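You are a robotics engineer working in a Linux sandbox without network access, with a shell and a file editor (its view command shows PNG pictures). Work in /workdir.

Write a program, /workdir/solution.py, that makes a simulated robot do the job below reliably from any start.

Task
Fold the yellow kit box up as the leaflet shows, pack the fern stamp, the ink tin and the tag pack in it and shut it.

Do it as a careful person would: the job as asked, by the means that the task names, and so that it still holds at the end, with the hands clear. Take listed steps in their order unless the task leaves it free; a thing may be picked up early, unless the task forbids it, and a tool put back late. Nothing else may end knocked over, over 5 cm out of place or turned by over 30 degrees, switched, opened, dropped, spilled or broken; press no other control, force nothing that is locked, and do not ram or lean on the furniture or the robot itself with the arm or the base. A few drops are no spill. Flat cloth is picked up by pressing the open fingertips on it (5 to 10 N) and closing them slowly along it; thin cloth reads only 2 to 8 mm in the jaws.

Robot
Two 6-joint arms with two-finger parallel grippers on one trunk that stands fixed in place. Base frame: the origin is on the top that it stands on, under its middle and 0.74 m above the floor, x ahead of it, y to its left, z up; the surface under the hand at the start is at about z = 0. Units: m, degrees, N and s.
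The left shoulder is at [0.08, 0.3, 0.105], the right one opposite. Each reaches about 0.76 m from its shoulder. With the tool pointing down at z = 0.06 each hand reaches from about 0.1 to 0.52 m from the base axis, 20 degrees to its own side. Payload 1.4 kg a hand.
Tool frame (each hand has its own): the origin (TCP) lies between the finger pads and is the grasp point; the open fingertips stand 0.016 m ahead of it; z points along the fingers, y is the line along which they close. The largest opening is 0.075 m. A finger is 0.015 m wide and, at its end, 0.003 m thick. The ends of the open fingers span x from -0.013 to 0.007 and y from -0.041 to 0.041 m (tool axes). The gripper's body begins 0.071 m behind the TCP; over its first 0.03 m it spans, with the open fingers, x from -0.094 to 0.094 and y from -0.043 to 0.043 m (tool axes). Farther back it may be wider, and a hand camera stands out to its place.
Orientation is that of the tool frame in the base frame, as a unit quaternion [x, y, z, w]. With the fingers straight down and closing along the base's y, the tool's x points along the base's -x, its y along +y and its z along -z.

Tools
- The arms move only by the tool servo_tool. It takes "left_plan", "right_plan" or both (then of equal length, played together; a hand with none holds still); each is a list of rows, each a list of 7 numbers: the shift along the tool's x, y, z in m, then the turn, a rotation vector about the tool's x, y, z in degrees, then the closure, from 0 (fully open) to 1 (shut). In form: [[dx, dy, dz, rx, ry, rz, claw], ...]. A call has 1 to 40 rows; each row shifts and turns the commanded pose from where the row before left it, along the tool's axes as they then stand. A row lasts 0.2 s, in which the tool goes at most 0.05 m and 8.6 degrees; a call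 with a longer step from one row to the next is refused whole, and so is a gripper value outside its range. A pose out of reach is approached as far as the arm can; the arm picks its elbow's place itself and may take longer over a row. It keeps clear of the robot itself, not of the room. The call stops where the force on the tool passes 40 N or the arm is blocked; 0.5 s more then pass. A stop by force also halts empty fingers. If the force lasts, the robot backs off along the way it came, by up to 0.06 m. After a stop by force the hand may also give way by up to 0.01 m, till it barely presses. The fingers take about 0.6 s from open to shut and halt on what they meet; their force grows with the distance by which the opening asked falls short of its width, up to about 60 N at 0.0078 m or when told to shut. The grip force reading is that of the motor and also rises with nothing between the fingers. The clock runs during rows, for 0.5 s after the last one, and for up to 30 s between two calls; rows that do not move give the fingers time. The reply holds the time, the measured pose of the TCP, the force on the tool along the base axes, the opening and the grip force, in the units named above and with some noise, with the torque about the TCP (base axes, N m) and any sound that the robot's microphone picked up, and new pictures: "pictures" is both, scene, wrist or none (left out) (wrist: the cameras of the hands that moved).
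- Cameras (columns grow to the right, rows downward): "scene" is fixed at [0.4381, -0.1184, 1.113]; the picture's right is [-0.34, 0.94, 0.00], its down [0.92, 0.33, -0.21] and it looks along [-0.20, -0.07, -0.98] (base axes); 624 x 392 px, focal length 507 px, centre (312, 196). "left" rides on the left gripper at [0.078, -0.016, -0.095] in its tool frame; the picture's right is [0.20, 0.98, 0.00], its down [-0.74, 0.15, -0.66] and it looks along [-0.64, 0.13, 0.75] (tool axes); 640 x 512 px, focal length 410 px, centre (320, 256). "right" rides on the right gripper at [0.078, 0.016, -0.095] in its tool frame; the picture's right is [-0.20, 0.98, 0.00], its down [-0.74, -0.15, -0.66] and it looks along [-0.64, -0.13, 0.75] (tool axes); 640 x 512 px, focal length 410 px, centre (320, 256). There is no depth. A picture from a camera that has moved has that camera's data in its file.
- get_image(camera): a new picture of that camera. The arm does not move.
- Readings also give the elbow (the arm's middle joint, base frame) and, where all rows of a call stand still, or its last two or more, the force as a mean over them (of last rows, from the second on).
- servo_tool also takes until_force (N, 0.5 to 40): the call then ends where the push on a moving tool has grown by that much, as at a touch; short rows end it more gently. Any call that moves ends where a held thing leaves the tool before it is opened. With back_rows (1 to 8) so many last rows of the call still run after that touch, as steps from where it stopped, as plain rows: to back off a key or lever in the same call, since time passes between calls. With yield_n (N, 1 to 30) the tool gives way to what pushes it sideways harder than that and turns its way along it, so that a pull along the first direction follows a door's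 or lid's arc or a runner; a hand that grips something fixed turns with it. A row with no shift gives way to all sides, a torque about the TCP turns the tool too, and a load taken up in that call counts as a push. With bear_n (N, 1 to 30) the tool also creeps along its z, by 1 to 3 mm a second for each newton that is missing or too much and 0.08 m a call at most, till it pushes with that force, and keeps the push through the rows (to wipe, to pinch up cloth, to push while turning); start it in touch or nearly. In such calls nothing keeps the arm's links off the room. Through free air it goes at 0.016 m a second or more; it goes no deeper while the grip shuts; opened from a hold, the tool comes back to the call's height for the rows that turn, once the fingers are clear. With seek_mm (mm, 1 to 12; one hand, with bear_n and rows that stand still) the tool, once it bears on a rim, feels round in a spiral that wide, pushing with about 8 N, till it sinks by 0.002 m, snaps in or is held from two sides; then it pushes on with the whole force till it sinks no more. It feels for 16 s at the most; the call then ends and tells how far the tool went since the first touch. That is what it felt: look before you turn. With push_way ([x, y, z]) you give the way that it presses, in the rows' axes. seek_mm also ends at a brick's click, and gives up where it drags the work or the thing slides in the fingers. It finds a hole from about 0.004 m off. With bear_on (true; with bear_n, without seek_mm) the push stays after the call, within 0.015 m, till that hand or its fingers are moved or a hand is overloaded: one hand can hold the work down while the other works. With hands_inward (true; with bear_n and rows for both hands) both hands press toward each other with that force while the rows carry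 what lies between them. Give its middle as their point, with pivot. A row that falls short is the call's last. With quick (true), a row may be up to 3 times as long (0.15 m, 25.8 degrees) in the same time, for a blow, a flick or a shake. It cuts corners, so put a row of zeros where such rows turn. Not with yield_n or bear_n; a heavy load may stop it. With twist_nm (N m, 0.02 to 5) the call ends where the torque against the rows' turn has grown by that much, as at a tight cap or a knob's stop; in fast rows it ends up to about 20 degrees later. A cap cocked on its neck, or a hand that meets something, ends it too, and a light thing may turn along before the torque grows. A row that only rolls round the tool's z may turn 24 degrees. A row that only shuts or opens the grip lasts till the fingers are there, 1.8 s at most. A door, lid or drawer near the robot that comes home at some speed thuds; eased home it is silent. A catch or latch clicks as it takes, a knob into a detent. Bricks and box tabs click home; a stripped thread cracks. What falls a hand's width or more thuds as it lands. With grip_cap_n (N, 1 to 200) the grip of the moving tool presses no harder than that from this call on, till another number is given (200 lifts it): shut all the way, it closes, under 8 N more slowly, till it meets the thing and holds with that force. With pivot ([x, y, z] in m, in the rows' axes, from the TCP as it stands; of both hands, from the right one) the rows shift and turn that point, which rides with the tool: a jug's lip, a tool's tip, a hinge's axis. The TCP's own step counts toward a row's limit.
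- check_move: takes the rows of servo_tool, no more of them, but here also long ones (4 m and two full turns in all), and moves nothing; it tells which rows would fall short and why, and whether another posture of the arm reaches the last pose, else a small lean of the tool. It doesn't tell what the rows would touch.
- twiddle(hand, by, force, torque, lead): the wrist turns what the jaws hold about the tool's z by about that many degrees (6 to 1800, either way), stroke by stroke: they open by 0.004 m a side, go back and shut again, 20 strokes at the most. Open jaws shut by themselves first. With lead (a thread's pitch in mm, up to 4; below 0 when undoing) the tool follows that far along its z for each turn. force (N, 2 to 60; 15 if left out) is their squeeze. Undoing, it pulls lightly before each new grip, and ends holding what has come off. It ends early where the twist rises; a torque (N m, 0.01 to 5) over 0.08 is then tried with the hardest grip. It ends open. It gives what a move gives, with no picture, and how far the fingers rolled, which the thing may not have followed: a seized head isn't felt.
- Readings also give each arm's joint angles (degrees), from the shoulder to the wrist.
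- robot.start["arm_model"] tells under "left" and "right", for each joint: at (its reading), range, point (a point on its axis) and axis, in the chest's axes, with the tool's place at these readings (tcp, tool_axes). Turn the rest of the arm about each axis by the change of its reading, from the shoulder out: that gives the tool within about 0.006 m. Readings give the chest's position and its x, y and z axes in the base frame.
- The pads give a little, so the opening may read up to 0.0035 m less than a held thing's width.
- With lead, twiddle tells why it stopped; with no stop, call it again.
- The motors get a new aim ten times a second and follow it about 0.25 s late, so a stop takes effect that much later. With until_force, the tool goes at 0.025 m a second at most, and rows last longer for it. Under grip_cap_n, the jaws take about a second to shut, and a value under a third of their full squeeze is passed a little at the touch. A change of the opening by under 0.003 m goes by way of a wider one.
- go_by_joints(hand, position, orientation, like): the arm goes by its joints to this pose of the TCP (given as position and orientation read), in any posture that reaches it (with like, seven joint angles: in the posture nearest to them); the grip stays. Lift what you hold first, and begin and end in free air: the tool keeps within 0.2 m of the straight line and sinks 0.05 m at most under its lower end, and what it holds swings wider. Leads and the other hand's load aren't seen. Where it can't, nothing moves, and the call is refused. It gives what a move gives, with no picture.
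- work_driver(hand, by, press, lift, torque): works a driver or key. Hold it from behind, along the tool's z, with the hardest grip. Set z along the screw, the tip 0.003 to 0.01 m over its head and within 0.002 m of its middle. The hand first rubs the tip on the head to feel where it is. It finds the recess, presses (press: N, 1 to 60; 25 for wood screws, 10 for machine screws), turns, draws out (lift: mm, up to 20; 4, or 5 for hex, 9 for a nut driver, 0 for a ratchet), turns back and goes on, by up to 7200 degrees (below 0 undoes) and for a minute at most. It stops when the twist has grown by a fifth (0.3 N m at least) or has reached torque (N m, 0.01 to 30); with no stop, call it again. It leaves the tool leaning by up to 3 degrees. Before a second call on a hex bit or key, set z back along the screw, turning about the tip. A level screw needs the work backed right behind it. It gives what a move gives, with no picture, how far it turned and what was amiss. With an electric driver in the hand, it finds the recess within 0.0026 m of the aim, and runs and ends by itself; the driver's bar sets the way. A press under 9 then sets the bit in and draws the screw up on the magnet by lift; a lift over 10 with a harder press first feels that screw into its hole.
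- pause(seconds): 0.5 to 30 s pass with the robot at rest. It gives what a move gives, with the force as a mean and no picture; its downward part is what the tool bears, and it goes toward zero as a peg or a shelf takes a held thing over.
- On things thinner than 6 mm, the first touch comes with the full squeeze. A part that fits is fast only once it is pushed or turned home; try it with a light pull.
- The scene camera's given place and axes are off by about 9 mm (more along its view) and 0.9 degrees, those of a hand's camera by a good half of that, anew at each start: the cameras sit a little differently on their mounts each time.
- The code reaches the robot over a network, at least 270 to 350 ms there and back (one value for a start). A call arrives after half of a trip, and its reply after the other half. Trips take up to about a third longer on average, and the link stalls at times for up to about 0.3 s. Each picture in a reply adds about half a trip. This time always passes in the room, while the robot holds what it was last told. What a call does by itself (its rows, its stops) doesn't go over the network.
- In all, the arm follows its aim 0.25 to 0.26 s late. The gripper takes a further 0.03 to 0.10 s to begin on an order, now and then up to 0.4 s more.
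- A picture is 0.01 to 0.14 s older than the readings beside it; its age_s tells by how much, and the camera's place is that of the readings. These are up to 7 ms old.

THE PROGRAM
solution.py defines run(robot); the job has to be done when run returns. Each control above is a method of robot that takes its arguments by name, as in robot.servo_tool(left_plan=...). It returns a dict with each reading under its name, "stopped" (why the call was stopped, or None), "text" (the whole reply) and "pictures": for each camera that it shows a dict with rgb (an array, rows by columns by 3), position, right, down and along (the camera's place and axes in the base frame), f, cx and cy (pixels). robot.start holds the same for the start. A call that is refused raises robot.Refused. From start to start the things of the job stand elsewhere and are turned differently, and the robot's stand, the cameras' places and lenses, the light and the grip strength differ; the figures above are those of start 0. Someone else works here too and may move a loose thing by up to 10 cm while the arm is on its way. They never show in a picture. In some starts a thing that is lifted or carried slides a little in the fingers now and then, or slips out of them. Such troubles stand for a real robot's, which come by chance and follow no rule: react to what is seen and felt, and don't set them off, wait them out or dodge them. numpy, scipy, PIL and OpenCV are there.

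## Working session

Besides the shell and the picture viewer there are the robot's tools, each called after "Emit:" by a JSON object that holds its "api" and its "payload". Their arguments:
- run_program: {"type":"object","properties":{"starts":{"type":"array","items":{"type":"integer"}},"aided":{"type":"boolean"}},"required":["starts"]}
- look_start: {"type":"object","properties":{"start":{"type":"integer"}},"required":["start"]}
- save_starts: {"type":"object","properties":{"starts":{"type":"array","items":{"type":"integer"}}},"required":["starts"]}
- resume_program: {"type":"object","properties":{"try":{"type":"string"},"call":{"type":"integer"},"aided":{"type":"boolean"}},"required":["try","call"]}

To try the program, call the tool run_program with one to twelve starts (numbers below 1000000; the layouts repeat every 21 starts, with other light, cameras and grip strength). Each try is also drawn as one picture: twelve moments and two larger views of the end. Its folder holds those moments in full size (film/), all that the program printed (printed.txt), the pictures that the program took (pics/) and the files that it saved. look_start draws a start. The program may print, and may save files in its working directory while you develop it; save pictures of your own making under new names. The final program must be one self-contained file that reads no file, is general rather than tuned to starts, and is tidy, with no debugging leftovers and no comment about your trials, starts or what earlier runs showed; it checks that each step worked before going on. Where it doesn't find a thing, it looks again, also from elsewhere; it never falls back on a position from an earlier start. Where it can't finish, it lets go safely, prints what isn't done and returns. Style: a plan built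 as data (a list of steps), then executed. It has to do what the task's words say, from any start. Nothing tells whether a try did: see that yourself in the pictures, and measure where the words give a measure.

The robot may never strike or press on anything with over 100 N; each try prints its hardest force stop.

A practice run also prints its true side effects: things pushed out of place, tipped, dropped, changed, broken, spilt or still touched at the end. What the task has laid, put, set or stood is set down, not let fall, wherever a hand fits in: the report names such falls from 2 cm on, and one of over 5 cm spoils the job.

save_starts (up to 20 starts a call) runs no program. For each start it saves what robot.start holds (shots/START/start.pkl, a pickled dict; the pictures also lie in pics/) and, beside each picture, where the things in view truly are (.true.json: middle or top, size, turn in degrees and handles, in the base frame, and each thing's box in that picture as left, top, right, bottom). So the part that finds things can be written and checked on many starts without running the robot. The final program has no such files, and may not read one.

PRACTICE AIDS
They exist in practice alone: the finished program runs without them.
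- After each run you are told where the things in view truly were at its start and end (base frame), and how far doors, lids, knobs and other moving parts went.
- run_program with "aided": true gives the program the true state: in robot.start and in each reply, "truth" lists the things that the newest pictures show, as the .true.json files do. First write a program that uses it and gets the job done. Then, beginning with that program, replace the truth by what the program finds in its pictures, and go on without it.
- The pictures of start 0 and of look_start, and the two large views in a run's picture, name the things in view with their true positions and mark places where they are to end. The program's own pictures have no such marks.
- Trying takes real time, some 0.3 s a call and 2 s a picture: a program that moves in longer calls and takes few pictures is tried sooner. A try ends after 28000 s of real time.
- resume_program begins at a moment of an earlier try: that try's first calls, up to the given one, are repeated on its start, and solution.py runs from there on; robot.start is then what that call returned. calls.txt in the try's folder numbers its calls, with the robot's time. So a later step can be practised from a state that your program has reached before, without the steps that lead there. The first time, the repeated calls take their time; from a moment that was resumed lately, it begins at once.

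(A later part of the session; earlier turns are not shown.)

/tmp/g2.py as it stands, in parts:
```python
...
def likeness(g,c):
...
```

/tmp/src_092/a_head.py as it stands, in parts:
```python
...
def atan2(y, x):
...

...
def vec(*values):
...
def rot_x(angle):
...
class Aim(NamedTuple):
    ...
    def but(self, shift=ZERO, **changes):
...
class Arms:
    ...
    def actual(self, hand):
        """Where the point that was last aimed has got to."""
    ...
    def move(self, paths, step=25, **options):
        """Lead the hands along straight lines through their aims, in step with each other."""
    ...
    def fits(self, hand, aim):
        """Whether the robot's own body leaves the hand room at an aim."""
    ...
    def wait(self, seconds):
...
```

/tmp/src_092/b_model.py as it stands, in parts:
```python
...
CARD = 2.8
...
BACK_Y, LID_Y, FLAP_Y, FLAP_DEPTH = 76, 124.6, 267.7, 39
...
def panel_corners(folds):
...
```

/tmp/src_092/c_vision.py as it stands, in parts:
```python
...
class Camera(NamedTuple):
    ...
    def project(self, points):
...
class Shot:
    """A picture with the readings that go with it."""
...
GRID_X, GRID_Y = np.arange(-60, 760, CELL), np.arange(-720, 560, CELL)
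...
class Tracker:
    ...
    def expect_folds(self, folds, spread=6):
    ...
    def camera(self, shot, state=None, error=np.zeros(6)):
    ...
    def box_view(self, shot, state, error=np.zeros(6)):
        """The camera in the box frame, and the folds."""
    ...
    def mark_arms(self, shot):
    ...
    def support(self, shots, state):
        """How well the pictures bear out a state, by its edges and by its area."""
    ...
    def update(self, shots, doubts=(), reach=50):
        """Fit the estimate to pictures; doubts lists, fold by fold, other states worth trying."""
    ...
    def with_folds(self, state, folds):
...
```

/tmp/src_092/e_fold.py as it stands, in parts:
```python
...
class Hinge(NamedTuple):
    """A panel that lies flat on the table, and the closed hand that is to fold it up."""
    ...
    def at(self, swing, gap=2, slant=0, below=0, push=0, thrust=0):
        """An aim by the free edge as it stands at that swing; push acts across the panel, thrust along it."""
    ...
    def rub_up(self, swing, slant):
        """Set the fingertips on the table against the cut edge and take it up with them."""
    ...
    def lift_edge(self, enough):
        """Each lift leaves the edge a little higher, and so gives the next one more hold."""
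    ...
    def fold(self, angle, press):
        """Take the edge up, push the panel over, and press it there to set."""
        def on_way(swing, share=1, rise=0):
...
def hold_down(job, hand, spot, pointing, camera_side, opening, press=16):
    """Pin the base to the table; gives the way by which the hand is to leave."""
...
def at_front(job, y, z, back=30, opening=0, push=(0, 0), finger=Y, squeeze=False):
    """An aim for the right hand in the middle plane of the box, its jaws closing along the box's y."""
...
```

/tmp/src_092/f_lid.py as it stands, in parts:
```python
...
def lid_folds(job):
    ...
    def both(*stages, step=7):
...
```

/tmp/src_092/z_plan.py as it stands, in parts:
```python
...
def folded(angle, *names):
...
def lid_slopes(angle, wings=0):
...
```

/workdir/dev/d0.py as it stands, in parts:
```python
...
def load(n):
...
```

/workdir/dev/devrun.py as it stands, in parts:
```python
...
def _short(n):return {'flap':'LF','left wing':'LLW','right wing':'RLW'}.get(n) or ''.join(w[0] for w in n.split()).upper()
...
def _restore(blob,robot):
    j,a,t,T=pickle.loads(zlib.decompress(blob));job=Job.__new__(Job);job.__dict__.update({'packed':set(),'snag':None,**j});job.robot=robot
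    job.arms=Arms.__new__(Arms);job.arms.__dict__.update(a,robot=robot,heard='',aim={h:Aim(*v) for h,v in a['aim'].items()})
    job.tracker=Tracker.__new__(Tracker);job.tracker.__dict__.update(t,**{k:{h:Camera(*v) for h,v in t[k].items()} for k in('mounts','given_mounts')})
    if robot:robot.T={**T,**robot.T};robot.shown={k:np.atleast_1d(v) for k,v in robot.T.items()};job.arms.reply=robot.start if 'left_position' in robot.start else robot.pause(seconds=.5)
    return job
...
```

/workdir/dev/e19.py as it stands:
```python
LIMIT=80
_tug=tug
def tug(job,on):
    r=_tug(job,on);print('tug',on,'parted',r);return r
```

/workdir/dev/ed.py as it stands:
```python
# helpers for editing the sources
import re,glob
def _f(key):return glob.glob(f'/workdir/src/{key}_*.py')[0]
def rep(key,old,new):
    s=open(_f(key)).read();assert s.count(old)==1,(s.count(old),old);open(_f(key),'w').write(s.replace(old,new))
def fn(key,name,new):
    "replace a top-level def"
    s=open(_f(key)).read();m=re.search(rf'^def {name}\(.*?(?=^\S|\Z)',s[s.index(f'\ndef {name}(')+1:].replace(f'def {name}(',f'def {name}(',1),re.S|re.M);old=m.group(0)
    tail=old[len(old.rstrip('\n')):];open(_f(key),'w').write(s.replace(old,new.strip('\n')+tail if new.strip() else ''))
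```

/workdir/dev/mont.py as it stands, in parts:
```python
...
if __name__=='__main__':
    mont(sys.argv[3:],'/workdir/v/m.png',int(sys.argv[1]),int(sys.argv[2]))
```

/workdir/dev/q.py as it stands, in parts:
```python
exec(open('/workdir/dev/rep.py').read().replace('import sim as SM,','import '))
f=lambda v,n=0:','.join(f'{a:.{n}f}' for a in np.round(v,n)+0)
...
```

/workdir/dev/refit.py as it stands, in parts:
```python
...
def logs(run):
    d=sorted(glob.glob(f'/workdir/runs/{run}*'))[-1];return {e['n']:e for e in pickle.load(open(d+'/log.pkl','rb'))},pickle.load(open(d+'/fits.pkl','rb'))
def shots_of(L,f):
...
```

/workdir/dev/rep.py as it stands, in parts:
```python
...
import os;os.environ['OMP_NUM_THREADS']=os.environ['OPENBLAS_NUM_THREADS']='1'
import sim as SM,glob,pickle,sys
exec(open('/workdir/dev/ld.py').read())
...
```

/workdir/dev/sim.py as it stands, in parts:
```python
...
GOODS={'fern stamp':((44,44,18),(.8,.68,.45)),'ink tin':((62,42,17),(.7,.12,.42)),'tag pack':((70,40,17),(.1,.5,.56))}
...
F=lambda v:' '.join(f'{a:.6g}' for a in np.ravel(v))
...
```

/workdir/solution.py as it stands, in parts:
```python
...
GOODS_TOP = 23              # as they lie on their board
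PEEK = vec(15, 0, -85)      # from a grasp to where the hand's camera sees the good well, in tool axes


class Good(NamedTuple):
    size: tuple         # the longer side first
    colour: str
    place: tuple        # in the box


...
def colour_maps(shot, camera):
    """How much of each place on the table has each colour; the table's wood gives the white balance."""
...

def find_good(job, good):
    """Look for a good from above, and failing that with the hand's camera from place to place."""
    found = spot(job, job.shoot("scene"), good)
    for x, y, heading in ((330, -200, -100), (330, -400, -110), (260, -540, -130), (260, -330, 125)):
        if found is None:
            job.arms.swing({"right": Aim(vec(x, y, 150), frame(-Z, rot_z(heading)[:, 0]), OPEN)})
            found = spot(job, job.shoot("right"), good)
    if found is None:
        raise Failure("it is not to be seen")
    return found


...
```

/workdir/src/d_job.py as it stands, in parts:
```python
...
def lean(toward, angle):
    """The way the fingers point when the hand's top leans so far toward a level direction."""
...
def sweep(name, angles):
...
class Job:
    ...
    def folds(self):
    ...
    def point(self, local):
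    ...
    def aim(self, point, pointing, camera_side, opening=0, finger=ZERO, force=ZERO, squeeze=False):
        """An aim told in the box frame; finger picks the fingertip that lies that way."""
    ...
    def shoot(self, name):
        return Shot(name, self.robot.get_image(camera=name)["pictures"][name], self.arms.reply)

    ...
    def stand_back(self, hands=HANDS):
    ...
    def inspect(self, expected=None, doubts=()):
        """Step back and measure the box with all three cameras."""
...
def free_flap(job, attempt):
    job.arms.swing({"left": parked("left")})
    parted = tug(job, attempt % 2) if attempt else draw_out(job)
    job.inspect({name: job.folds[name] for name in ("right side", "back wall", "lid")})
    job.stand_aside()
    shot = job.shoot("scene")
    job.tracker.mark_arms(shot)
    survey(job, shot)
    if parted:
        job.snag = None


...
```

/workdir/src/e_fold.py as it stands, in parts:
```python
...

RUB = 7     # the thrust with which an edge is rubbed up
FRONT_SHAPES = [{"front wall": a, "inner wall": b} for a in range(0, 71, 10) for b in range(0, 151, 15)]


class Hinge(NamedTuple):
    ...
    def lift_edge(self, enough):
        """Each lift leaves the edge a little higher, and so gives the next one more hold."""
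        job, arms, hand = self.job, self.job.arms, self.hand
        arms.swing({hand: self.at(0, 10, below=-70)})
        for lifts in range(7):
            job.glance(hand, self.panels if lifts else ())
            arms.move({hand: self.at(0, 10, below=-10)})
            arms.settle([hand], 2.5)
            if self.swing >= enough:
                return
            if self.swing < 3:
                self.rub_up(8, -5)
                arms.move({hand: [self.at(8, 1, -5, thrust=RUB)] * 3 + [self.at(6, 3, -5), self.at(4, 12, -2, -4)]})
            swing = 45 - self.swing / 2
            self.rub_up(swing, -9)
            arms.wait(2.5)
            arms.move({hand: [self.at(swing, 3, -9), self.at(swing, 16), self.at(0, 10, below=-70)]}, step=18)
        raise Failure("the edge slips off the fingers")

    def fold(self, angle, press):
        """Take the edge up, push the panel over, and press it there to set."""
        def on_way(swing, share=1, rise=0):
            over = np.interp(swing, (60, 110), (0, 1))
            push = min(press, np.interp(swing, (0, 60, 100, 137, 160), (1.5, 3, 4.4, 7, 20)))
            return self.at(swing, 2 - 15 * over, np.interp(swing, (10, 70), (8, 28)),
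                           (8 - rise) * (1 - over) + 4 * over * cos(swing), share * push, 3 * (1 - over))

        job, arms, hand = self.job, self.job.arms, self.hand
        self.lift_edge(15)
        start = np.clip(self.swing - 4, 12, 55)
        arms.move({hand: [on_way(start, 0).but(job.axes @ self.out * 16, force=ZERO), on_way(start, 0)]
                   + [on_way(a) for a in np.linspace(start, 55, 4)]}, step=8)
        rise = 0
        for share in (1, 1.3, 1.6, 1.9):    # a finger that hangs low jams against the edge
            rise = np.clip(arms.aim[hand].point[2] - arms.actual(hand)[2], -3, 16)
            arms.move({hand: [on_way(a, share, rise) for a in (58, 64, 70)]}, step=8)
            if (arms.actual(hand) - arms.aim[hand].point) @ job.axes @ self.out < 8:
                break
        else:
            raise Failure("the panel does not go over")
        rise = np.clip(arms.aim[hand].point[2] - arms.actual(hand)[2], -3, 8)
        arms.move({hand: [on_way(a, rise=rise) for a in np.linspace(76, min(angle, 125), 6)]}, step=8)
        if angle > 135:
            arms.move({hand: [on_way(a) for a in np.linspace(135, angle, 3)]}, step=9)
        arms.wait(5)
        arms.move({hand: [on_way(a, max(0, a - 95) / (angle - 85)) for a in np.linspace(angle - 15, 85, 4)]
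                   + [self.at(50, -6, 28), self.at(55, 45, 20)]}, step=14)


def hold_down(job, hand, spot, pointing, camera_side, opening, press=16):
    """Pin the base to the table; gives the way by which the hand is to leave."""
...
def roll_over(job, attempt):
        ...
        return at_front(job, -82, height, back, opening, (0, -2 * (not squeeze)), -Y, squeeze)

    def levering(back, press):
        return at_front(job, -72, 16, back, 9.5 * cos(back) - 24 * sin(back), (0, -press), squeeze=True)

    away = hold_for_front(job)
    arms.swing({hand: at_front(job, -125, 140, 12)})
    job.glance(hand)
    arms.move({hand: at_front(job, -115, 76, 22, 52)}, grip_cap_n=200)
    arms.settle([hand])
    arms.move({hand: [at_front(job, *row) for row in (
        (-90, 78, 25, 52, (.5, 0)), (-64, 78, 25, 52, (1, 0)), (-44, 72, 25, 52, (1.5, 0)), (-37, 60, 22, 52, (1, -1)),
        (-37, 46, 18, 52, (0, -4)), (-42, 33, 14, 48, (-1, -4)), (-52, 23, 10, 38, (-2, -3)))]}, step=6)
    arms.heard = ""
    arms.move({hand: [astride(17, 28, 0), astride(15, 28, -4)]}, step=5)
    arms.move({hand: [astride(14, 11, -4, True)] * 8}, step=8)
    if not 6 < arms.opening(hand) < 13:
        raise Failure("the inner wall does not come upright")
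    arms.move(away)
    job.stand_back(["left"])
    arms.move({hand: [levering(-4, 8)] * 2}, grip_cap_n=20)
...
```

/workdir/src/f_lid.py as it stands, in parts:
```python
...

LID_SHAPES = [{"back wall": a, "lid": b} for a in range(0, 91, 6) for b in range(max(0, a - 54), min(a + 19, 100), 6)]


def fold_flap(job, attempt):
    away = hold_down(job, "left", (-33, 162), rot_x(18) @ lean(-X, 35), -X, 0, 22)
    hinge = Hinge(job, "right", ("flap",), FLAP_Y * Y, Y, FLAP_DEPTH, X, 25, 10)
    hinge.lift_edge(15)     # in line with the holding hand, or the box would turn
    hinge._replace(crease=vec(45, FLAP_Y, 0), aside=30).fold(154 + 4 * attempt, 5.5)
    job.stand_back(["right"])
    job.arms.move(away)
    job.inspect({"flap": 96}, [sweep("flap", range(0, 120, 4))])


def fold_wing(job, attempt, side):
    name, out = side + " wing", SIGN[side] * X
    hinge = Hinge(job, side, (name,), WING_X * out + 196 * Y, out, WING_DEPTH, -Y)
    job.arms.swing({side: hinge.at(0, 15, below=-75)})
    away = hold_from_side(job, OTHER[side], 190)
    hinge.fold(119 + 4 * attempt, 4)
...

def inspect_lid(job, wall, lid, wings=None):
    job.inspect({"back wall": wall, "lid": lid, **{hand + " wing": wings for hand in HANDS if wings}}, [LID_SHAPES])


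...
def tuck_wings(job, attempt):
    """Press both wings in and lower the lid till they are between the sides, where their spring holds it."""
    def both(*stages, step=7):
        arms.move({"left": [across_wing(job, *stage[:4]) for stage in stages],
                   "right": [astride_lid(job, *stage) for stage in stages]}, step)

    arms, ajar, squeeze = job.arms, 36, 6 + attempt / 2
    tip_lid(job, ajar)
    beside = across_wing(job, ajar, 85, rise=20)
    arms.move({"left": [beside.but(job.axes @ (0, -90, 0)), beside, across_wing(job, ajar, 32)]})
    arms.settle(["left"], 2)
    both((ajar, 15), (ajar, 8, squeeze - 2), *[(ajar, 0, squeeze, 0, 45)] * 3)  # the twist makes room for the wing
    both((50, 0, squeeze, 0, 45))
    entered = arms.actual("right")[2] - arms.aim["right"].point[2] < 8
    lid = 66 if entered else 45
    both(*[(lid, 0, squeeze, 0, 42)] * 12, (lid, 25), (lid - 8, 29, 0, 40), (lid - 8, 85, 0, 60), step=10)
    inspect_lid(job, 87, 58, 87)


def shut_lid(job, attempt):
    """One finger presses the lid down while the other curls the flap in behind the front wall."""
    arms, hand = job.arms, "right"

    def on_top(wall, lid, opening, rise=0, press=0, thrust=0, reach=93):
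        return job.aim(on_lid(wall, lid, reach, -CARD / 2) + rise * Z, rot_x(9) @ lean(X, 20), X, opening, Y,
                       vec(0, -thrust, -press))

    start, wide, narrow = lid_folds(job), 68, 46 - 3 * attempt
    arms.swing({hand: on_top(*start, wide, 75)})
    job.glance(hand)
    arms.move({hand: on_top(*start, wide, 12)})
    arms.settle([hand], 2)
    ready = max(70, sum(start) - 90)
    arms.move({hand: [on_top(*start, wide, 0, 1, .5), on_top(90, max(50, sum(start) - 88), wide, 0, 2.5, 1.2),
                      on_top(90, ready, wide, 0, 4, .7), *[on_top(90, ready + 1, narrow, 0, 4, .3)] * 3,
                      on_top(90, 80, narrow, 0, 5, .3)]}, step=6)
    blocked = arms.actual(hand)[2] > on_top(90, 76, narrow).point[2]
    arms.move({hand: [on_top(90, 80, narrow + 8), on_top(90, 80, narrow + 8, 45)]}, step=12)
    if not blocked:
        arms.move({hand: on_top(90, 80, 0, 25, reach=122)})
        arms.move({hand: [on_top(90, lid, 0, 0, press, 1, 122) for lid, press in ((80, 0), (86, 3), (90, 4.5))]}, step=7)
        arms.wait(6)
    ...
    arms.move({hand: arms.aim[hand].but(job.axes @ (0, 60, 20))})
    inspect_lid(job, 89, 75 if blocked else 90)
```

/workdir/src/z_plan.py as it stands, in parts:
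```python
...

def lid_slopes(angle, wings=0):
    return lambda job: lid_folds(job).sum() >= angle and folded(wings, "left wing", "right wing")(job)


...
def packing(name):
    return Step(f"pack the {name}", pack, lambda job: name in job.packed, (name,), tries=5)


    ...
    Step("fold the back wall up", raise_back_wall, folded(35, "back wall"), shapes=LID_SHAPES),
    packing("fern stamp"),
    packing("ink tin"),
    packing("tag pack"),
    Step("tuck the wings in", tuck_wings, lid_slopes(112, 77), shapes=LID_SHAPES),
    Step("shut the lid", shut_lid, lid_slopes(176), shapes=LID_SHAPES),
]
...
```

```bash
cd /workdir; cat > /tmp/g1.py <<'E'
exec(open('/workdir/dev/rep.py').read().replace('import sim as SM,','import '))
L=pickle.load(open('/workdir/runs/092_start23/log.pkl','rb'));ims=[];last=None
for e in L:
    if 'left_position' in e['r']:last=e['r']
    if 542<e['n']<590 and e['tag'] in('find_good','pick_up') and e['r'].get('pictures'):
        j=_restore(e['keep'],None);n=list(e['r']['pictures'])[0];s=Shot(n,e['r']['pictures'][n],last);g=GOODS['fern stamp']
        j.tracker.mark_arms(s);cam=j.tracker.camera(s);sc=likeness(g,colour_maps(s,cam));r,c=np.unravel_index(sc.argmax(),sc.shape)
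        print(e['n'],e['tag'],n,round(float(sc.max()),2),GRID_X[r],GRID_Y[c],e['T']['stamp'].round())
        ims.append(cv2.resize(e['r']['pictures'][n]['rgb'][...,::-1],(320,256)))
ims+= [ims[0]*0]*(-len(ims)%5)
cv2.imwrite('/workdir/v/m.png',np.vstack([np.hstack(ims[i:i+5]) for i in range(0,len(ims),5)]))
E
python3 /tmp/g1.py; ./t 092_start28 "roll the front" "crease the flap" | head -20
```

```text
544 find_good scene 0.36 177 -6 [ 360. -256.    9.   90.    0.]
546 find_good right 0.27 480 -198 [ 360. -256.    9.   90.    0.]
548 find_good right 0.26 456 -462 [ 360. -256.    9.   90.    0.]
550 find_good right 0.46 459 -432 [ 360. -256.    9.   90.    0.]
552 find_good right 0.45 351 -276 [ 360. -256.    9.   90.    0.]
568 find_good scene 0.33 174 3 [ 360. -256.    9.   90.    0.]
570 find_good right 0.3 480 -195 [ 360. -256.    9.   90.    0.]
572 find_good right 0.24 456 -465 [ 360. -256.    9.   90.    0.]
574 find_good right 0.39 456 -429 [ 360. -256.    9.   90.    0.]
576 find_good right 0.68 351 -273 [ 360. -256.    9.   90.    0.]
581 pick_up right 0.99 354 -267 [ 360. -256.    9.   90.    0.]
588 pick_up right 0.96 354 -270 [ 360. -256.    9.   90.    0.]
== @246 roll the front wall over [14m]
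   @248 see1 0.92 -5.9,4.0,0.8
   @252 see1 0.73 -5.8,6.5,0.4
#255 roll_over rF2,0,2 w41  box=335,-65,2,-91,0 FW=88  stopped in row 28 (right hand): the held thing left the tool; the commanded pose is now the measured one
#256 roll_over lF-1,0,20 w0 rF2,-1,4 w38
#257 roll_over rF0,-1,3 w30
#258 roll_over rF-1,0,4 w9  FW=90
#261 roll_over rF0,-1,11 w9
#262 roll_over rF-2,0,7 w16  box=342,-63,2,-90,0   heard: click, click
#263 roll_over rF-1,0,-1 w31  box=331,-65,2,-91,0
   @265 see1 0.93 -6.4,1.8,0.1
#270 seat_tabs rF1,0,0 w40  box=320,-68,2,-91,0 BW=-1
   @277 see3 0.93 -6.0,2.9,0.2 FW~88 IW~180 LS~92 RS~91
== @277 draw the lid onto the table [15m]
   @280 see1 0.92 -7.2,1.3,-0.1 IW~180
#283 take_wall rF0,1,0 w2  BW=0
#284 slide rF1,1,-1 w2  box=208,-71,7,-90,1 BW=-1
#285 slide rF0,0,0 w44  box=208,-71,2,-90,0 BW=0 L=0
   @290 see3 0.90 -7.1,2.4,-0.1 IW~180 RS~91
== @290 crease the flap [16m]
```

View /workdir/v/m.png

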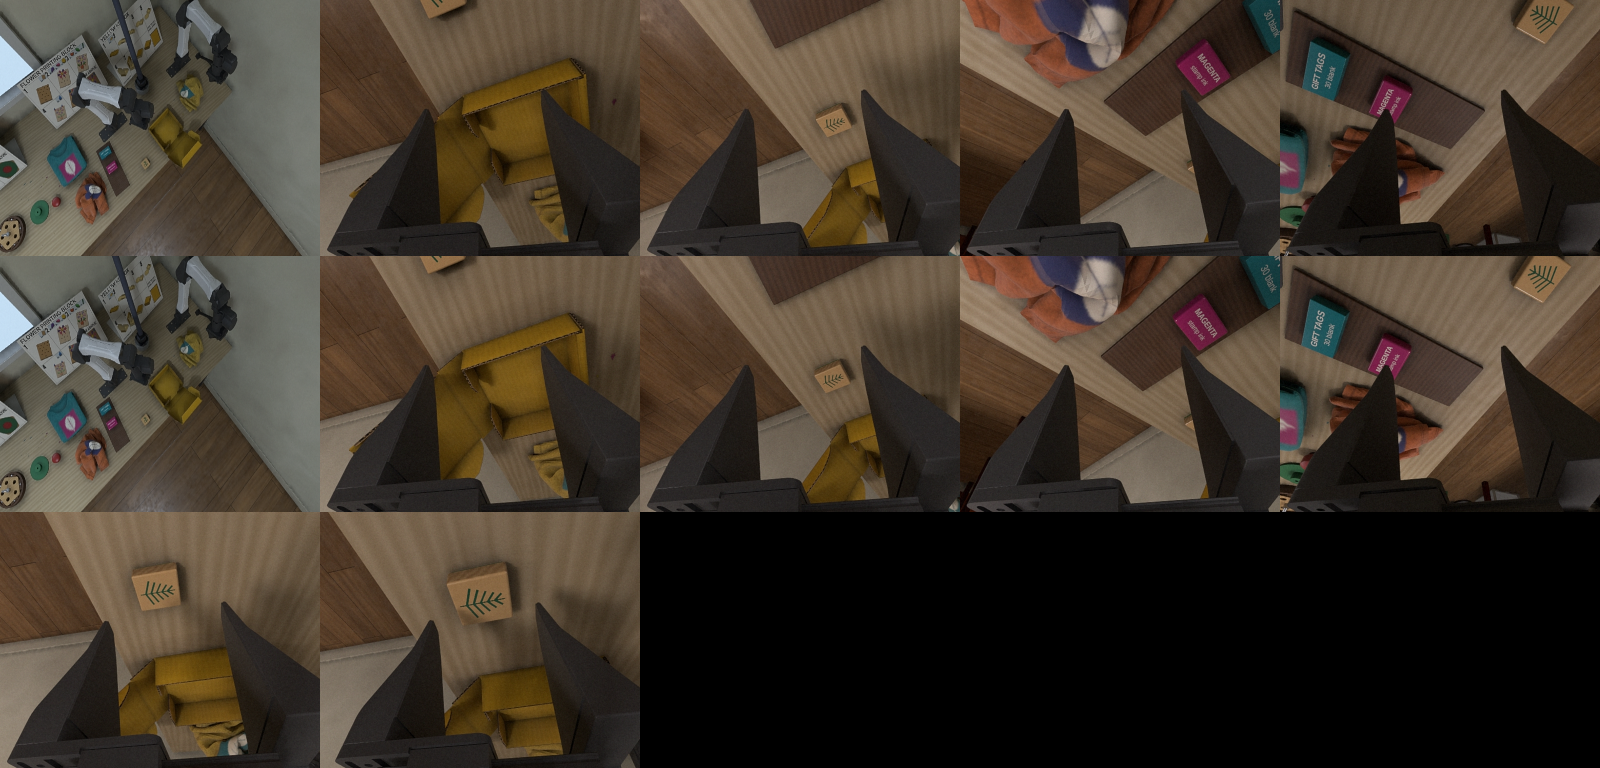

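```bash
cd /workdir; sed -n '/^class Tracker/,$p' src/c_vision.py
```

```text
class Tracker:
    """Estimates the box's pose and folds together with the errors of the arms and cameras."""

    BOX, SCENE, ANGLES = np.arange(3), np.arange(3, 9), np.arange(21, 21 + len(FOLDS))
    OFFSETS = {"left": np.arange(9, 15), "right": np.arange(15, 21)}
    OFFSET_SPREAD = vec(1, 1, 1, 2.2, 2.2, 2.2)
    SHOT_SPREAD = vec(.7, .7, .7, .25, .25, .25)

    def __init__(self, start):
        self.state = np.zeros(21 + len(FOLDS))
        spread = np.r_[30, 30, 5, 6, 6, 12, .6, .6, .6, self.OFFSET_SPREAD, self.OFFSET_SPREAD, [.3] * len(FOLDS)]
        self.cov = np.diag(spread ** 2)
        self.given_mounts = {}
        for hand in HANDS:
            tcp, axes = read_pose(start, hand)
            self.given_mounts[hand] = Shot(hand, start["pictures"][hand], start).camera.within(axes, tcp)
        self.mounts = dict(self.given_mounts)

    @property
    def pose(self):
        return self.state[self.BOX]

    @property
    def folds(self):
        return dict(zip(FOLDS, self.state[self.ANGLES]))

    def reset(self, indices, values, spread):
        self.state[indices] = values
        self.cov[indices] = 0
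        self.cov[:, indices] = 0
        self.cov[indices, indices] = np.square(spread)

    def expect_pose(self, spread, pose=None):
        self.reset(self.BOX, self.pose if pose is None else pose, (spread, spread, spread / 3))

    def expect_folds(self, folds, spread=6):
        for name, angle in folds.items():
            self.reset(self.ANGLES[FOLDS.index(name)], angle, spread)

    def camera(self, shot, state=None, error=np.zeros(6)):
        state = self.state if state is None else state
        if shot.name == "scene":
            return shot.camera.nudged(state[self.SCENE]).nudged(error, vec(*state[:2], 0))
        given = self.given_mounts[shot.name]
        axes = shot.camera.axes.T @ given.axes
        read = inverse(shot.name, shot.camera.place - axes @ given.place, axes)[0]
        tcp, axes = forward(shot.name, read + state[self.OFFSETS[shot.name]])
        return self.mounts[shot.name].carried(axes, tcp).nudged(error, tcp)

    def box_view(self, shot, state, error=np.zeros(6)):
        """The camera in the box frame, and the folds."""
        camera = self.camera(shot, state, error).within(rot_z(state[2]), vec(*state[:2], 0))
        return camera, dict(zip(FOLDS, state[self.ANGLES]))

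    def mark_arms(self, shot):
        pieces = [piece for hand in HANDS for piece in arm_shapes(
            hand, shot.joints[hand] + self.state[self.OFFSETS[hand]], shot.openings[hand], hand != shot.name)]
        shot.hidden = grown(self.camera(shot).cover(shot.light.shape, pieces), 5)

    def fit_mount(self, hand, shots):
        given = self.given_mounts[hand]
        self.mounts[hand] = given.nudged(np.median([mount_error(shot, given) for shot in shots], 0))

    def search(self, shot, near=ZERO, radius=1000, swing=180):
        """Find the box by its outline, so far and so much turned from a pose; tells how much of it is yellow."""
        self.mark_arms(shot)
        camera = self.camera(shot)
        chart = from_above((shot.yellow - .5) * (1 - shot.hidden), camera)
        ray = vec(260, -80, 0) - camera.place
        beyond = np.hypot(GRID_X[:, None] - near[0], GRID_Y - near[1]) > radius
        best = (-np.inf,)
        for yaw in wrap(near[2] + np.arange(-swing, swing, 3)):
            corners = [outline @ rot_z(yaw).T for outline in panel_corners(self.folds)]
            inside = stencil([c - np.outer(c[:, 2] / ray[2], ray) for c in corners], 340).astype("f4")
            score = overlap(chart, 2 * inside - grown(inside, 4)) - inside.size * beyond
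            row, column = np.unravel_index(score.argmax(), score.shape)
            if score.max() > best[0]:
                share = .5 + overlap(chart, inside)[row, column] / inside.sum()
                best = score.max(), (GRID_X[row], GRID_Y[column], yaw), share
        self.expect_pose(30, best[1])
        return best[2]

    def fit(self, shots, reach):
        size = len(self.state)
        root = np.linalg.cholesky(self.cov + 1e-9 * np.eye(size))

        def match_one(number, shot, values, reach):
            def view(values):
                error = values[size + 6 * number:][:6] * self.SHOT_SPREAD
                return self.box_view(shot, self.state + root @ values[:size], error)

            def pixels_at(values):
                camera, folds = view(values)
                axes, shifts = (np.array(part)[edges.panels] for part in zip(*panel_frames(folds).values()))
                return camera.project(np.einsum("nij,nj->ni", axes, edges.points) + shifts)

            edges = box_edges(shot, *view(values))
            return edges.weights, edges.kinds, slopes_of(pixels_at, values, edges), *card_steps(shot, edges, reach)

        def match_at(values, reach):
            parts = [match_one(number, shot, values, reach) for number, shot in enumerate(shots)]
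            return Match(*map(np.concatenate, zip(*parts)))

        fit = align(size + 6 * len(shots), match_at, reach)
        prior = np.eye(len(fit.values))
        cov = np.linalg.inv(prior + (fit.information - prior) / 4)[:size, :size]   # neighbouring points err alike
        return fit, self.state + root @ fit.values[:size], root @ cov @ root.T

    def support(self, shots, state):
        """How well the pictures bear out a state, by its edges and by its area."""
        total = 0
        for shot in shots:
            camera, folds = self.box_view(shot, state)
            edges = box_edges(shot, camera, folds)
            belief, places = card_steps(shot, edges, 6)
            found = np.minimum(1, 1.5 * (belief * np.exp(-.5 * (places / 2.2) ** 2)).max(1, initial=0))
            total += edges.weights @ (found - .3 * (edges.kinds != SHADE))
            area = camera.cover(shot.light.shape, panel_corners(folds)) > shot.hidden
            total += (shot.yellow[area] - .5).sum() / 60
        return total

    def update(self, shots, doubts=(), reach=50):
        """Fit the estimate to pictures; doubts lists, fold by fold, other states worth trying."""
        for shot in shots:
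            self.mark_arms(shot)
        for indices in self.OFFSETS.values():
            self.cov[indices, indices] += (.03 * self.OFFSET_SPREAD) ** 2
        fit, state, cov = self.fit(shots, reach)
        better = {}
        for options in doubts:
            states = [state] + [self.with_folds(state, option) for option in options]
            choice = np.argmax([self.support(shots, s) - 4 * (s is not state) for s in states])
            if choice:
                state = states[choice]
                better.update(options[choice - 1])
        if better:
            self.expect_folds(better, 4)
            fit, state, cov = self.fit(shots, reach)
        if fit.share > .5:
            self.state, self.cov = state, cov
        return fit.share

    def with_folds(self, state, folds):
        state = state.copy()
        state[self.ANGLES[[FOLDS.index(name) for name in folds]]] = list(folds.values())
        return state
```

```bash
cd /workdir; cat /tmp/q2.py; python3 /tmp/q2.py 2>&1 | cut -c1-200; ./t 092_start35 "shut the lid" | head -20; ./t 092_start40 "shut the lid" | head -20
```

```text
exec(open('/workdir/dev/rep.py').read().replace('import sim as SM,','import '))
f=lambda v,n=0:','.join(f'{a:.{n}f}' for a in np.round(v,n)+0)
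for d in sorted(glob.glob('/workdir/runs/092*')+glob.glob('/workdir/runs/085*')):
    L=pickle.load(open(d+'/log.pkl','rb'));E=[e for e in L if e['tag']=='fold' and e['T'].get('LF',0)>100 and e['T'].get('LLW',0)<10]
    if not E:continue
    e=max(E,key=lambda e:e['T']['LF']);j=_restore(e['keep'],None);A=j.arms;A.reply=e['r'];B=j.axes;O=j.point(FLAP_Y*Y);b=e['T']['box'];Ot=vec(b[0],b[1],0)+rot_z(b[3])@(FLAP_Y*Y)
    r=[x for x in L if x['n']<e['n'] and x['tag']=='rub_up'][-1]
    n=[x for x in L if x['n']>e['n'] and x['tag']=='fold_wing'][0];k=_restore(n['keep'],None)
    o=f"{d[-2:]} peak {e['T']['LF']:.0f} rest {n['T']['LF']:.0f} est {k.folds['flap']:.0f} aim {f((A.aim['right'].point-O)@B)} act {f((A.actual('right')-O)@B)} true {f((A.actual('right')-Ot)@B)} F {f(A.force('right')@B)}"
    S_=[x for x in L if x['tag']=='shut_lid']
    if len(S_)>2:
        e=S_[2];j=_restore(e['keep'],None);A=j.arms;A.reply=e['r'];b=e['T']['box'];o+=f" | shut aim {f((A.aim['right'].point-j.point(ZERO))@j.axes)} act {f((A.actual('right')-j.point(ZERO))@j.axes)} w{A.opening('right'):.0f} dbox {f((np.r_[b[:2]-S_[1]['T']['box'][:2],0])@j.axes)} "+'/'.join(f"{e['T'][k]:.0f}" for k in('BW','L','LF'))
    print(o)
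11 peak 172 rest 102 est 114 aim 45,-24,13 act 46,-30,7 true 55,-19,7 F 0,2,4
13 peak 163 rest 96 est 96 aim 45,-24,13 act 47,-20,10 true 48,-28,10 F 0,3,3
15 peak 154 rest 90 est 118 aim 45,-23,15 act 45,-29,19 true 46,-27,19 F 0,2,2
16 peak 172 rest 102 est 100 aim 45,-25,12 act 44,-30,10 true 37,-33,10 F -1,3,4
17 peak 164 rest 96 est 110 aim 45,-23,15 act 46,-23,10 true 47,-28,10 F -1,4,2
18 peak 152 rest 89 est 92 aim 45,-23,15 act 46,-21,14 true 46,-10,14 F 0,4,2
20 peak 172 rest 102 est 118 aim 45,-24,13 act 45,-23,7 true 34,-13,7 F 0,4,5
t7 peak 149 rest 87 est 117 aim 45,-23,15 act 45,-20,15 true 46,-27,15 F 0,4,2
21 peak 164 rest 97 est 119 aim 45,-23,15 act 42,-24,10 true 52,-26,10 F 0,3,4 | shut aim 0,-15,68 act 2,-15,70 w50 dbox 0,-2,0 86/83/114
22 peak 164 rest 97 est 96 aim 45,-23,15 act 47,-26,11 true 50,-12,11 F 0,3,3 | shut aim 0,-15,68 act 0,-15,71 w50 dbox 0,-2,0 86/83/109
23 peak 156 rest 92 est 95 aim 45,-23,15 act 48,-25,14 true 55,-28,14 F 0,2,2 | shut aim 0,-15,68 act -1,-18,66 w50 dbox 0,-2,0 87/86/106
24 peak 156 rest 92 est 117 aim 45,-24,13 act 47,-24,14 true 47,-16,14 F 0,2,2 | shut aim 0,-15,68 act 0,-14,70 w51 dbox 1,-4,0 86/83/110
25 peak 169 rest 99 est 97 aim 45,-23,15 act 46,-21,8 true 45,-15,8 F 0,3,3 | shut aim 0,-15,68 act 1,-13,74 w51 dbox 0,-4,0 86/80/116
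27 peak 168 rest 99 est 97 aim 45,-24,13 act 45,-20,9 true 45,-20,9 F 0,3,3 | shut aim 0,-15,68 act 3,-23,59 w49 dbox 1,-4,0 89/88/102
28 peak 172 rest 102 est 102 aim 45,-24,13 act 47,-31,12 true 40,-42,12 F 0,3,3
33 peak 146 rest 86 est 110 aim 45,-23,15 act 46,-16,13 true 46,-22,13 F 0,5,3 | shut aim 0,-15,68 act 0,-23,61 w49 dbox 0,-1,0 90/85/94
35 peak 130 rest 76 est 87 aim 45,-23,15 act 43,-13,14 true 38,-12,14 F 1,5,4 | shut aim 0,-15,68 act 1,-25,66 w49 dbox -1,3,0 90/84/53
40 peak 166 rest 98 est 114 aim 45,-23,15 act 45,-21,9 true 51,-22,9 F 0,4,3 | shut aim 0,-15,68 act 1,-17,67 w50 dbox 1,-4,0 87/85/108
== @660 shut the lid [33m]
   @662 see1 0.88 -0.8,8.4,0.9
#664 settle rF-1,1,0 w68  LF=78
#665 settle rF-1,0,0 w68  LF=81
#666 shut_lid rF-2,0,9 w49  box=297,-59,2,-84,0 L=84 LF=53
#669 shut_lid rF-1,-2,11 w0  BW=88 L=91 LF=-12
#670 shut_lid  L=93 LF=-29
#671 shut_lid rF0,0,-1 w0  LF=-6
   @677 see3 0.76 0.9,4.1,1.8 BW~90(87) L~89(92) LF~74(-6)
== @677 end t=1461.4
== @606 shut the lid [31m]
#613 shut_lid rF0,0,6 w50  box=296,-69,2,-89,0 LLW=88 L=85 LF=108
#614 shut_lid rF1,-1,-1 w54  L=69 LF=98
#615 shut_lid rF0,0,1 w26  LF=112
#616 shut_lid rF-1,0,0 w0  box=322,-61,2,-89,0 L=90 LF=98  stopped in row 10 (right hand): the held thing left the tool; the commanded pose is now the measured one
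#617 shut_lid lF0,0,0 w0 rF-1,-2,8 w0  box=314,-62,2,-89,0
#619 shut_lid rF0,-1,0 w0  box=316,-62,2,-89,0
#620 shut_lid rF-1,-1,0 w0  BW=90
   @625 see3 0.90 0.6,-2.9,0.2 BW~90 L~90 RFE~86(90)
== @625 end t=1366.9
```

```bash
cd /workdir; cat > /tmp/p1.py <<'E'
exec(open('/workdir/dev/ed.py').read())
rep('e','''            self.rub_up(swing, -9)
            arms.wait(2.5)
''','''            self.rub_up(swing, -9)
            for _ in range(2):      # a far-stretched arm is soft and stays behind
                lag = np.clip(self.at(swing).point[2] - arms.actual(hand)[2] - 5, 0, 7)
                arms.move({hand: [arms.aim[hand].but(lag * Z)] * 3}, step=4)
            arms.wait(1)
''')
rep('e','''"""Take the edge up, push the panel over, and press it there to set."""''','''"""Take the edge up, push the panel over, and press it there to set; gives how far the fingers got round."""''')
rep('e','''        arms.wait(5)
        arms.move({hand: [on_way(a, max(0, a - 95) / (angle - 85)) for a in np.linspace(angle - 15, 85, 4)]
                   + [self.at(50, -6, 28), self.at(55, 45, 20)]}, step=14)
''','''        arms.wait(5)
        tip = (arms.actual(hand) - job.point(self.crease + (CARD + 1) * Z)) @ job.axes
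        arms.move({hand: [on_way(a, max(0, a - 95) / (angle - 85)) for a in np.linspace(angle - 15, 85, 4)]
                   + [self.at(50, -6, 28), self.at(55, 45, 20)]}, step=14)
        return min(172, atan2(tip[2], tip @ self.out) % 360)
''')
fn('f','fold_flap','''
def fold_flap(job, attempt):
    """Bend the flap almost flat onto the lid, so that it springs back no farther than upright."""
    away = hold_down(job, "left", (-33, 162), rot_x(18) @ lean(-X, 35), -X, 0, 22)
    hinge = Hinge(job, "right", ("flap",), FLAP_Y * Y, Y, FLAP_DEPTH, X, 25, 10)
    hinge.lift_edge(15)     # in line with the holding hand, or the box would turn
    for press in (6.5, 8, 9.5):
        bent = hinge._replace(crease=vec(45, FLAP_Y, 0), aside=30).fold(154, press)
        job.tracker.expect_folds({"flap": SET * bent})
        if bent > 152:
            break
    job.stand_back(["right"])
    job.arms.move(away)
    job.inspect({"flap": SET * bent}, [sweep("flap", range(0, 70, 4))])
''')
rep('e','''RUB = 7     # the thrust with which an edge is rubbed up
''','''RUB = 7     # the thrust with which an edge is rubbed up
SET = .59   # the share of a sharp bend that a crease keeps
''')
rep('f','''LID_SHAPES = [{"back wall": a, "lid": b} for a in range(0, 91, 6) for b in range(max(0, a - 54), min(a + 19, 100), 6)]
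''','''WINGS = "left wing", "right wing"
LID_SHAPES = [{"back wall": a, "lid": b, **dict.fromkeys(WINGS, 87 if a > 80 and a + b > 133 else 62)}
              for a in range(0, 91, 6) for b in range(max(0, a - 54), min(a + 19, 100), 6)]
''')
fn('f','inspect_lid','''
def inspect_lid(job, wall, lid, others=(), doubts=()):
    job.inspect({"back wall": wall, "lid": lid, **dict(others)}, [LID_SHAPES, *doubts])
''')
rep('f','''    both((50, 0, squeeze, 0, 45))
    entered = arms.actual("right")[2] - arms.aim["right"].point[2] < 8
    lid = 66 if entered else 45
    both(*[(lid, 0, squeeze, 0, 42)] * 12, (lid, 25), (lid - 8, 29, 0, 40), (lid - 8, 85, 0, 60), step=10)
    inspect_lid(job, 87, 58, 87)
''','''    both((50, 0, squeeze, 0, 45))
    both(*[(66, 0, squeeze, 0, 42)] * 12, (66, 8), (62, 18, 0, 4), (58, 29, 0, 40), (58, 110, 0, 60), step=10)
    inspect_lid(job, 87, 58, dict.fromkeys(WINGS, 87))
''')
rep('f','(86, 3), (90, 4.5))','(86, 3), (91, 4.5))')
rep('f','inspect_lid(job, 89, 75 if blocked else 90)','inspect_lid(job, 89, 75 if blocked else 90, {"flap": 95}, [sweep("flap", range(-10, 61, 10))])')
rep('z','''def lid_slopes(angle, wings=0):
    return lambda job: lid_folds(job).sum() >= angle and folded(wings, "left wing", "right wing")(job)
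''','''def lid_slopes(angle, *tucked):
    return lambda job: lid_folds(job).sum() >= angle and folded(77, *tucked)(job)
''')
rep('z','lid_slopes(112, 77)','lid_slopes(112, *WINGS)');rep('z','lid_slopes(176)','lid_slopes(176, "flap")');rep('z','(name,), tries=5','(name,), tries=7')
rep('e','''        (-90, 78, 25, 52, (.5, 0)), (-64, 78, 25, 52, (1, 0)), (-44, 72, 25, 52, (1.5, 0)), (-37, 60, 22, 52, (1, -1)),
        (-37, 46, 18, 52, (0, -4)), (-42, 33, 14, 48, (-1, -4)),''','''        (-90, 78, 25, 60, (.5, 0)), (-64, 78, 25, 60, (1, 0)), (-44, 72, 25, 60, (1.5, 0)), (-37, 60, 23, 60, (1, -1)),
        (-37, 46, 19, 60, (0, -4)), (-42, 33, 14, 52, (-1, -4)),''')
rep('e','at_front(job, -115, 76, 22, 52)','at_front(job, -115, 76, 22, 60)')
rep('g','''    for x, y, heading in ((330, -200, -100), (330, -400, -110), (260, -540, -130), (260, -330, 125)):
''','''    for x, y, heading in LOOKOUTS:
''')
rep('g','''

class Good(''','''LOOKOUTS = (330, -200, -100), (330, -280, -100), (330, -360, -105), (320, -440, -115), (260, -540, -130), (260, -330, 125)


class Good(''') if 0 else rep('g','''sees the good well, in tool axes
''','''sees the good well, in tool axes
LOOKOUTS = ((330, -200, -100), (330, -280, -100), (330, -360, -105), (320, -440, -115),     # x, y and heading
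            (260, -540, -130), (260, -330, 125))
''')
E
python3 /tmp/p1.py; python3 dev/b.py -x e19.py; cat > /tmp/g2.py <<'E'
exec(open('/workdir/dev/rep.py').read().replace('import sim as SM,','import '))
from multiprocessing import Pool
def shots_at(L,n):
    last=[e for e in L if e['n']<=n and 'left_position' in e['r']][-1]['r']
    return [Shot(k,e['r']['pictures'][k],last) for e in L if n-3<e['n']<=n for k in e['r'].get('pictures',{})]
def one(d):
    L=pickle.load(open(d+'/log.pkl','rb'));F=pickle.load(open(d+'/fits.pkl','rb'));o=d[-2:];T={e['n']:e['T'] for e in L}
    f=F[-1];j=_restore(f['keep'],None);j.tracker.expect_folds({'flap':95});s=j.tracker.update(shots_at(L,f['n']),[LID_SHAPES,sweep('flap',range(-10,61,10))])
    o+=f" end {s:.2f} "+' '.join(f"{_short(k)} {j.folds[k]:.0f}({T[f['n']][_short(k)]:.0f})" for k in('back wall','lid','flap',*WINGS))
    f=[f for f in F if f['k']==3 and T[f['n']].get('LF',0)>60][0];j=_restore(f['keep'],None);j.tracker.expect_folds({'flap':92});s=j.tracker.update(shots_at(L,f['n']),[sweep('flap',range(0,70,4))])
    o+=f" | flap {s:.2f} {j.folds['flap']:.0f}({T[f['n']]['LF']:.0f})"
    f=[f for f in F if f['k']==3 and T[f['n']].get('BW',0)>30][0];j=_restore(f['keep'],None);s=j.tracker.update(shots_at(L,f['n']),[LID_SHAPES])
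    o+=f" | wall {s:.2f} "+' '.join(f"{_short(k)} {j.folds[k]:.0f}({T[f['n']][_short(k)]:.0f})" for k in('back wall','lid',*WINGS))
    return o
print('\n'.join(Pool(5).map(one,sorted(glob.glob('/workdir/runs/092*')))))
E
time python3 /tmp/g2.py; nproc; grep -i -h "tab" runs/092_start28/*.txt | grep -v seat_tabs | head -5 | cut -c1-300; ls runs/092_start28
```

```text
21 end 0.83 BW 90(90) L 93(92) LF 95(97) LLW 80(88) RLW 91(88) | flap 0.93 94(97) | wall 0.87 BW 41(42) L 1(0) LLW 53(53) RLW 66(66)
22 end 0.84 BW 91(90) L 91(92) LF 95(97) LLW 87(88) RLW 87(88) | flap 0.92 95(97) | wall 0.92 BW 41(42) L 2(0) LLW 54(56) RLW 60(61)
23 end 0.84 BW 89(90) L 92(92) LF 95(91) LLW 78(88) RLW 87(88) | flap 0.91 93(92) | wall 0.92 BW 41(42) L 2(0) LLW 65(67) RLW 59(60)
24 end 0.86 BW 90(90) L 92(92) LF 95(91) LLW 87(88) RLW 87(88) | flap 0.91 91(92) | wall 0.93 BW 41(42) L 1(0) LLW 50(52) RLW 62(63)
25 end 0.82 BW 92(90) L 90(92) LF 95(99) LLW 87(88) RLW 87(88) | flap 0.89 97(99) | wall 0.90 BW 41(42) L 2(0) LLW 57(60) RLW 53(54)
27 end 0.83 BW 90(90) L 92(92) LF 95(99) LLW 87(88) RLW 87(88) | flap 0.94 96(99) | wall 0.90 BW 41(42) L 1(0) LLW 60(62) RLW 58(60)
28 end 0.94 BW 40(42) L 21(19) LF 103(102) LLW 60(60) RLW 64(64) | flap 0.95 80(80) | wall 0.95 BW 41(43) L 2(0) LLW 57(59) RLW 63(64)
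33 end 0.91 BW 90(90) L 92(92) LF 95(88) LLW 87(88) RLW 87(88) | flap 0.88 87(86) | wall 0.93 BW 41(42) L 2(0) LLW 49(50) RLW 57(58)
35 end 0.79 BW 89(87) L 90(92) LF 92(-6) LLW 87(88) RLW 87(88) | flap 0.92 85(76) | wall 0.93 BW 41(42) L 2(0) LLW 64(66) RLW 61(63)
40 end 0.91 BW 90(90) L 90(90) LF 97(97) LLW 87(88) RLW 87(88) | flap 0.95 94(98) | wall 0.91 BW 41(43) L 1(0) LLW 64(65) RLW 66(67)
2
== @277 draw the lid onto the table [15m]
calls.txt
film
film.png
fits.pkl
log.pkl
out.txt
pics
printed.txt
solution.py
real	1m3.464s
user	2m2.586s
sys	0m1.751s
```

```bash
cd /workdir; cat > /tmp/g3.py <<'E'
exec(open('/tmp/g2.py').read().split('def one')[0])
ims=[]
for d in ('35','21'):
    d='/workdir/runs/092_start'+d
    L=pickle.load(open(d+'/log.pkl','rb'));F=pickle.load(open(d+'/fits.pkl','rb'))
    f=F[-1];j=_restore(f['keep'],None);j.tracker.expect_folds({'flap':95});S=shots_at(L,f['n']);j.tracker.update(S,[]);t=j.tracker
    for s in S:
        print(s.name,[round(t.support([s],t.with_folds(t.state,{'flap':a}))) for a in(95,60,40,20,0,-10)])
        cam,fo=t.box_view(s,t.with_folds(t.state,{'flap':0}));im=np.ascontiguousarray(s.rgb[...,::-1]).astype('u1');im[s.hidden>0]//=2
        for o in panel_corners(fo):cv2.polylines(im,[cam.project(o).round().astype('i4')],True,(255,0,0),1)
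        c=cam.project(np.array([[0,-20,30.]]))[0].astype(int);r=70 if s.name=='scene' else 190
        ims.append(cv2.resize(np.pad(im,((300,300),(300,300),(0,0)))[c[1]+300-r:c[1]+300+r,c[0]+300-r:c[0]+300+r],(340,340)))
cv2.imwrite('/workdir/v/m.png',np.vstack([np.hstack(ims[:3]),np.hstack(ims[3:])]))
E
python3 /tmp/g3.py
```

```text
scene [39, 39, 45, 49, 48, 49]
left [384, 381, 394, 415, 426, 428]
right [434, 451, 396, 406, 432, 446]
scene [84, 85, 88, 63, 61, 60]
left [419, 391, 377, 376, 388, 397]
right [454, 432, 408, 398, 401, 405]
```

View /workdir/v/m.png

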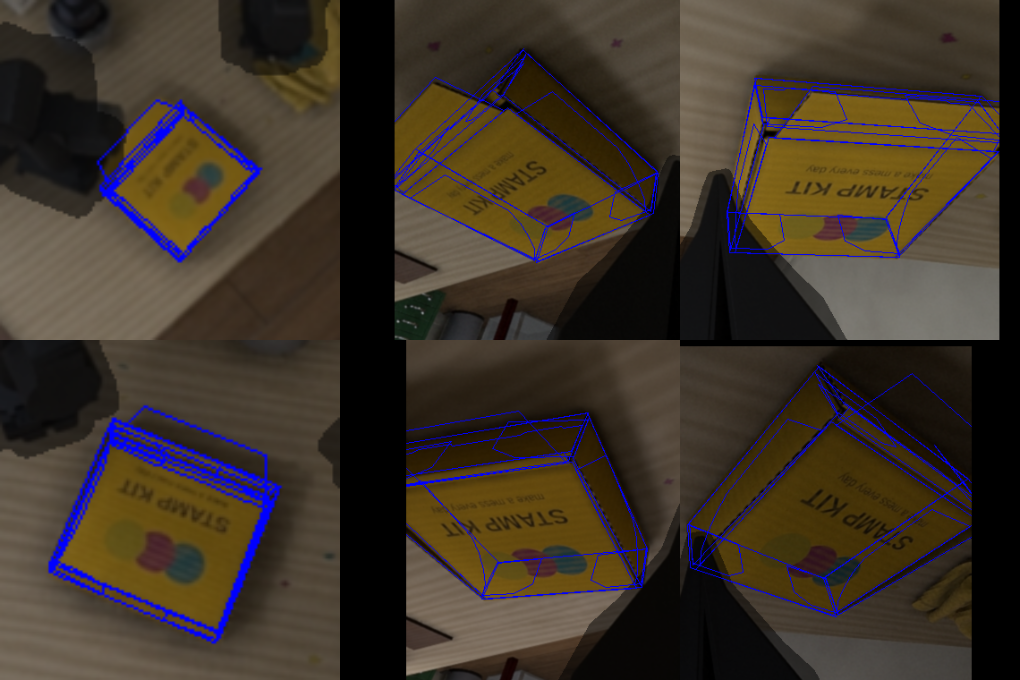

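```bash
cd /workdir; cat > /tmp/p2.py <<'E'
exec(open('/workdir/dev/ed.py').read())
rep('f','[LID_SHAPES, *doubts]','[*doubts, LID_SHAPES]')
E
python3 /tmp/p2.py; sed -i "s/\[LID_SHAPES,sweep('flap',range(-10,61,10))\]/[sweep('flap',range(-10,61,10)),LID_SHAPES]/; /'LF',0)>60/,/| wall/d" /tmp/g2.py; python3 /tmp/g2.py; grep -l "free the flap" runs/*/out.txt | xargs grep -c "^tug" | grep -v ':0' | tr '\n' ' '; ls dev; cat dev/show.py | head -20
```

```text
21 end 0.83 BW 90(90) L 93(92) LF 95(97) LLW 80(88) RLW 91(88)
22 end 0.84 BW 91(90) L 91(92) LF 95(97) LLW 87(88) RLW 87(88)
23 end 0.84 BW 89(90) L 92(92) LF 95(91) LLW 78(88) RLW 87(88)
24 end 0.86 BW 90(90) L 92(92) LF 95(91) LLW 87(88) RLW 87(88)
25 end 0.82 BW 92(90) L 90(92) LF 95(99) LLW 87(88) RLW 87(88)
27 end 0.83 BW 90(90) L 92(92) LF 95(99) LLW 87(88) RLW 87(88)
28 end 0.94 BW 40(42) L 21(19) LF 103(102) LLW 60(60) RLW 64(64)
33 end 0.91 BW 90(90) L 92(92) LF 95(88) LLW 87(88) RLW 87(88)
35 end 0.89 BW 89(87) L 90(92) LF -6(-6) LLW 87(88) RLW 87(88)
40 end 0.91 BW 90(90) L 90(90) LF 97(97) LLW 87(88) RLW 87(88)
runs/085_start1/out.txt:1 runs/085_start5/out.txt:4 runs/085_start8/out.txt:4 runs/085_start9/out.txt:2 runs/092_start22/out.txt:1 runs/092_start33/out.txt:2 NOTES.md
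b.py
c1.py
c2.py
c3.py
cal.pkl
cal.py
cl.py
cm.py
d0.py
dbg.py
devrun.py
dry.py
e1.py
e10.py
e11.py
e12.py
e13.py
e14.py
e15.py
e16.py
e17.py
e18.py
e19.py
e2.py
e20.py
e3.py
e4.py
e5.py
e6.py
e7.py
e9.py
ed.py
film.py
kin.py
ld.py
lg.py
lib0.py
lib1.py
mock.py
model.py
mont.py
q.py
refit.py
rep.py
ru.py
show.py
sim.py
t.py
t2.py
t3.py
t4.py
t5.py
tap.py
tr.py
tx.py
vision.py
x1.py
# show.py RUN cam n1,n2.. [x0,y0,x1,y1] [cols] [w]
import sys,pickle,glob,cv2,numpy as np
exec(open('/workdir/dev/dbg.py').read())
d=(glob.glob('/workdir/runs/'+sys.argv[1]) or sorted(glob.glob(f'/workdir/runs/{sys.argv[1].replace("last","")}*')))[-1]
L=pickle.load(open(d+'/log.pkl','rb'));a=sys.argv
ns=None if a[3]=='all' else [int(v) for v in a[3].split(',')];ims=[]
for e in L:
    for c in a[2].split(','):
        p=(e['r'].get('pictures') or {}).get(c)
        if p and (ns is None or e['n'] in ns):
            im=p['rgb'][:,:,::-1].astype('f4');im=(np.clip(im/np.percentile(im,99.5),0,1)**.7*250).astype('u1')
            if len(a)>4 and a[4]!='-':x0,y0,x1,y1=map(int,a[4].split(','));im=cv2.resize(im[y0:y1,x0:x1],None,fx=640/(x1-x0),fy=640/(x1-x0),interpolation=cv2.INTER_CUBIC)
            im=im.copy();cv2.putText(im,f"{e['n']} {e['tag']} {c}",(5,25),0,.8,(255,255,0),2);ims.append(im)
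sheet(ims,int(a[5]) if len(a)>5 else 3,int(a[6]) if len(a)>6 else 420)
```

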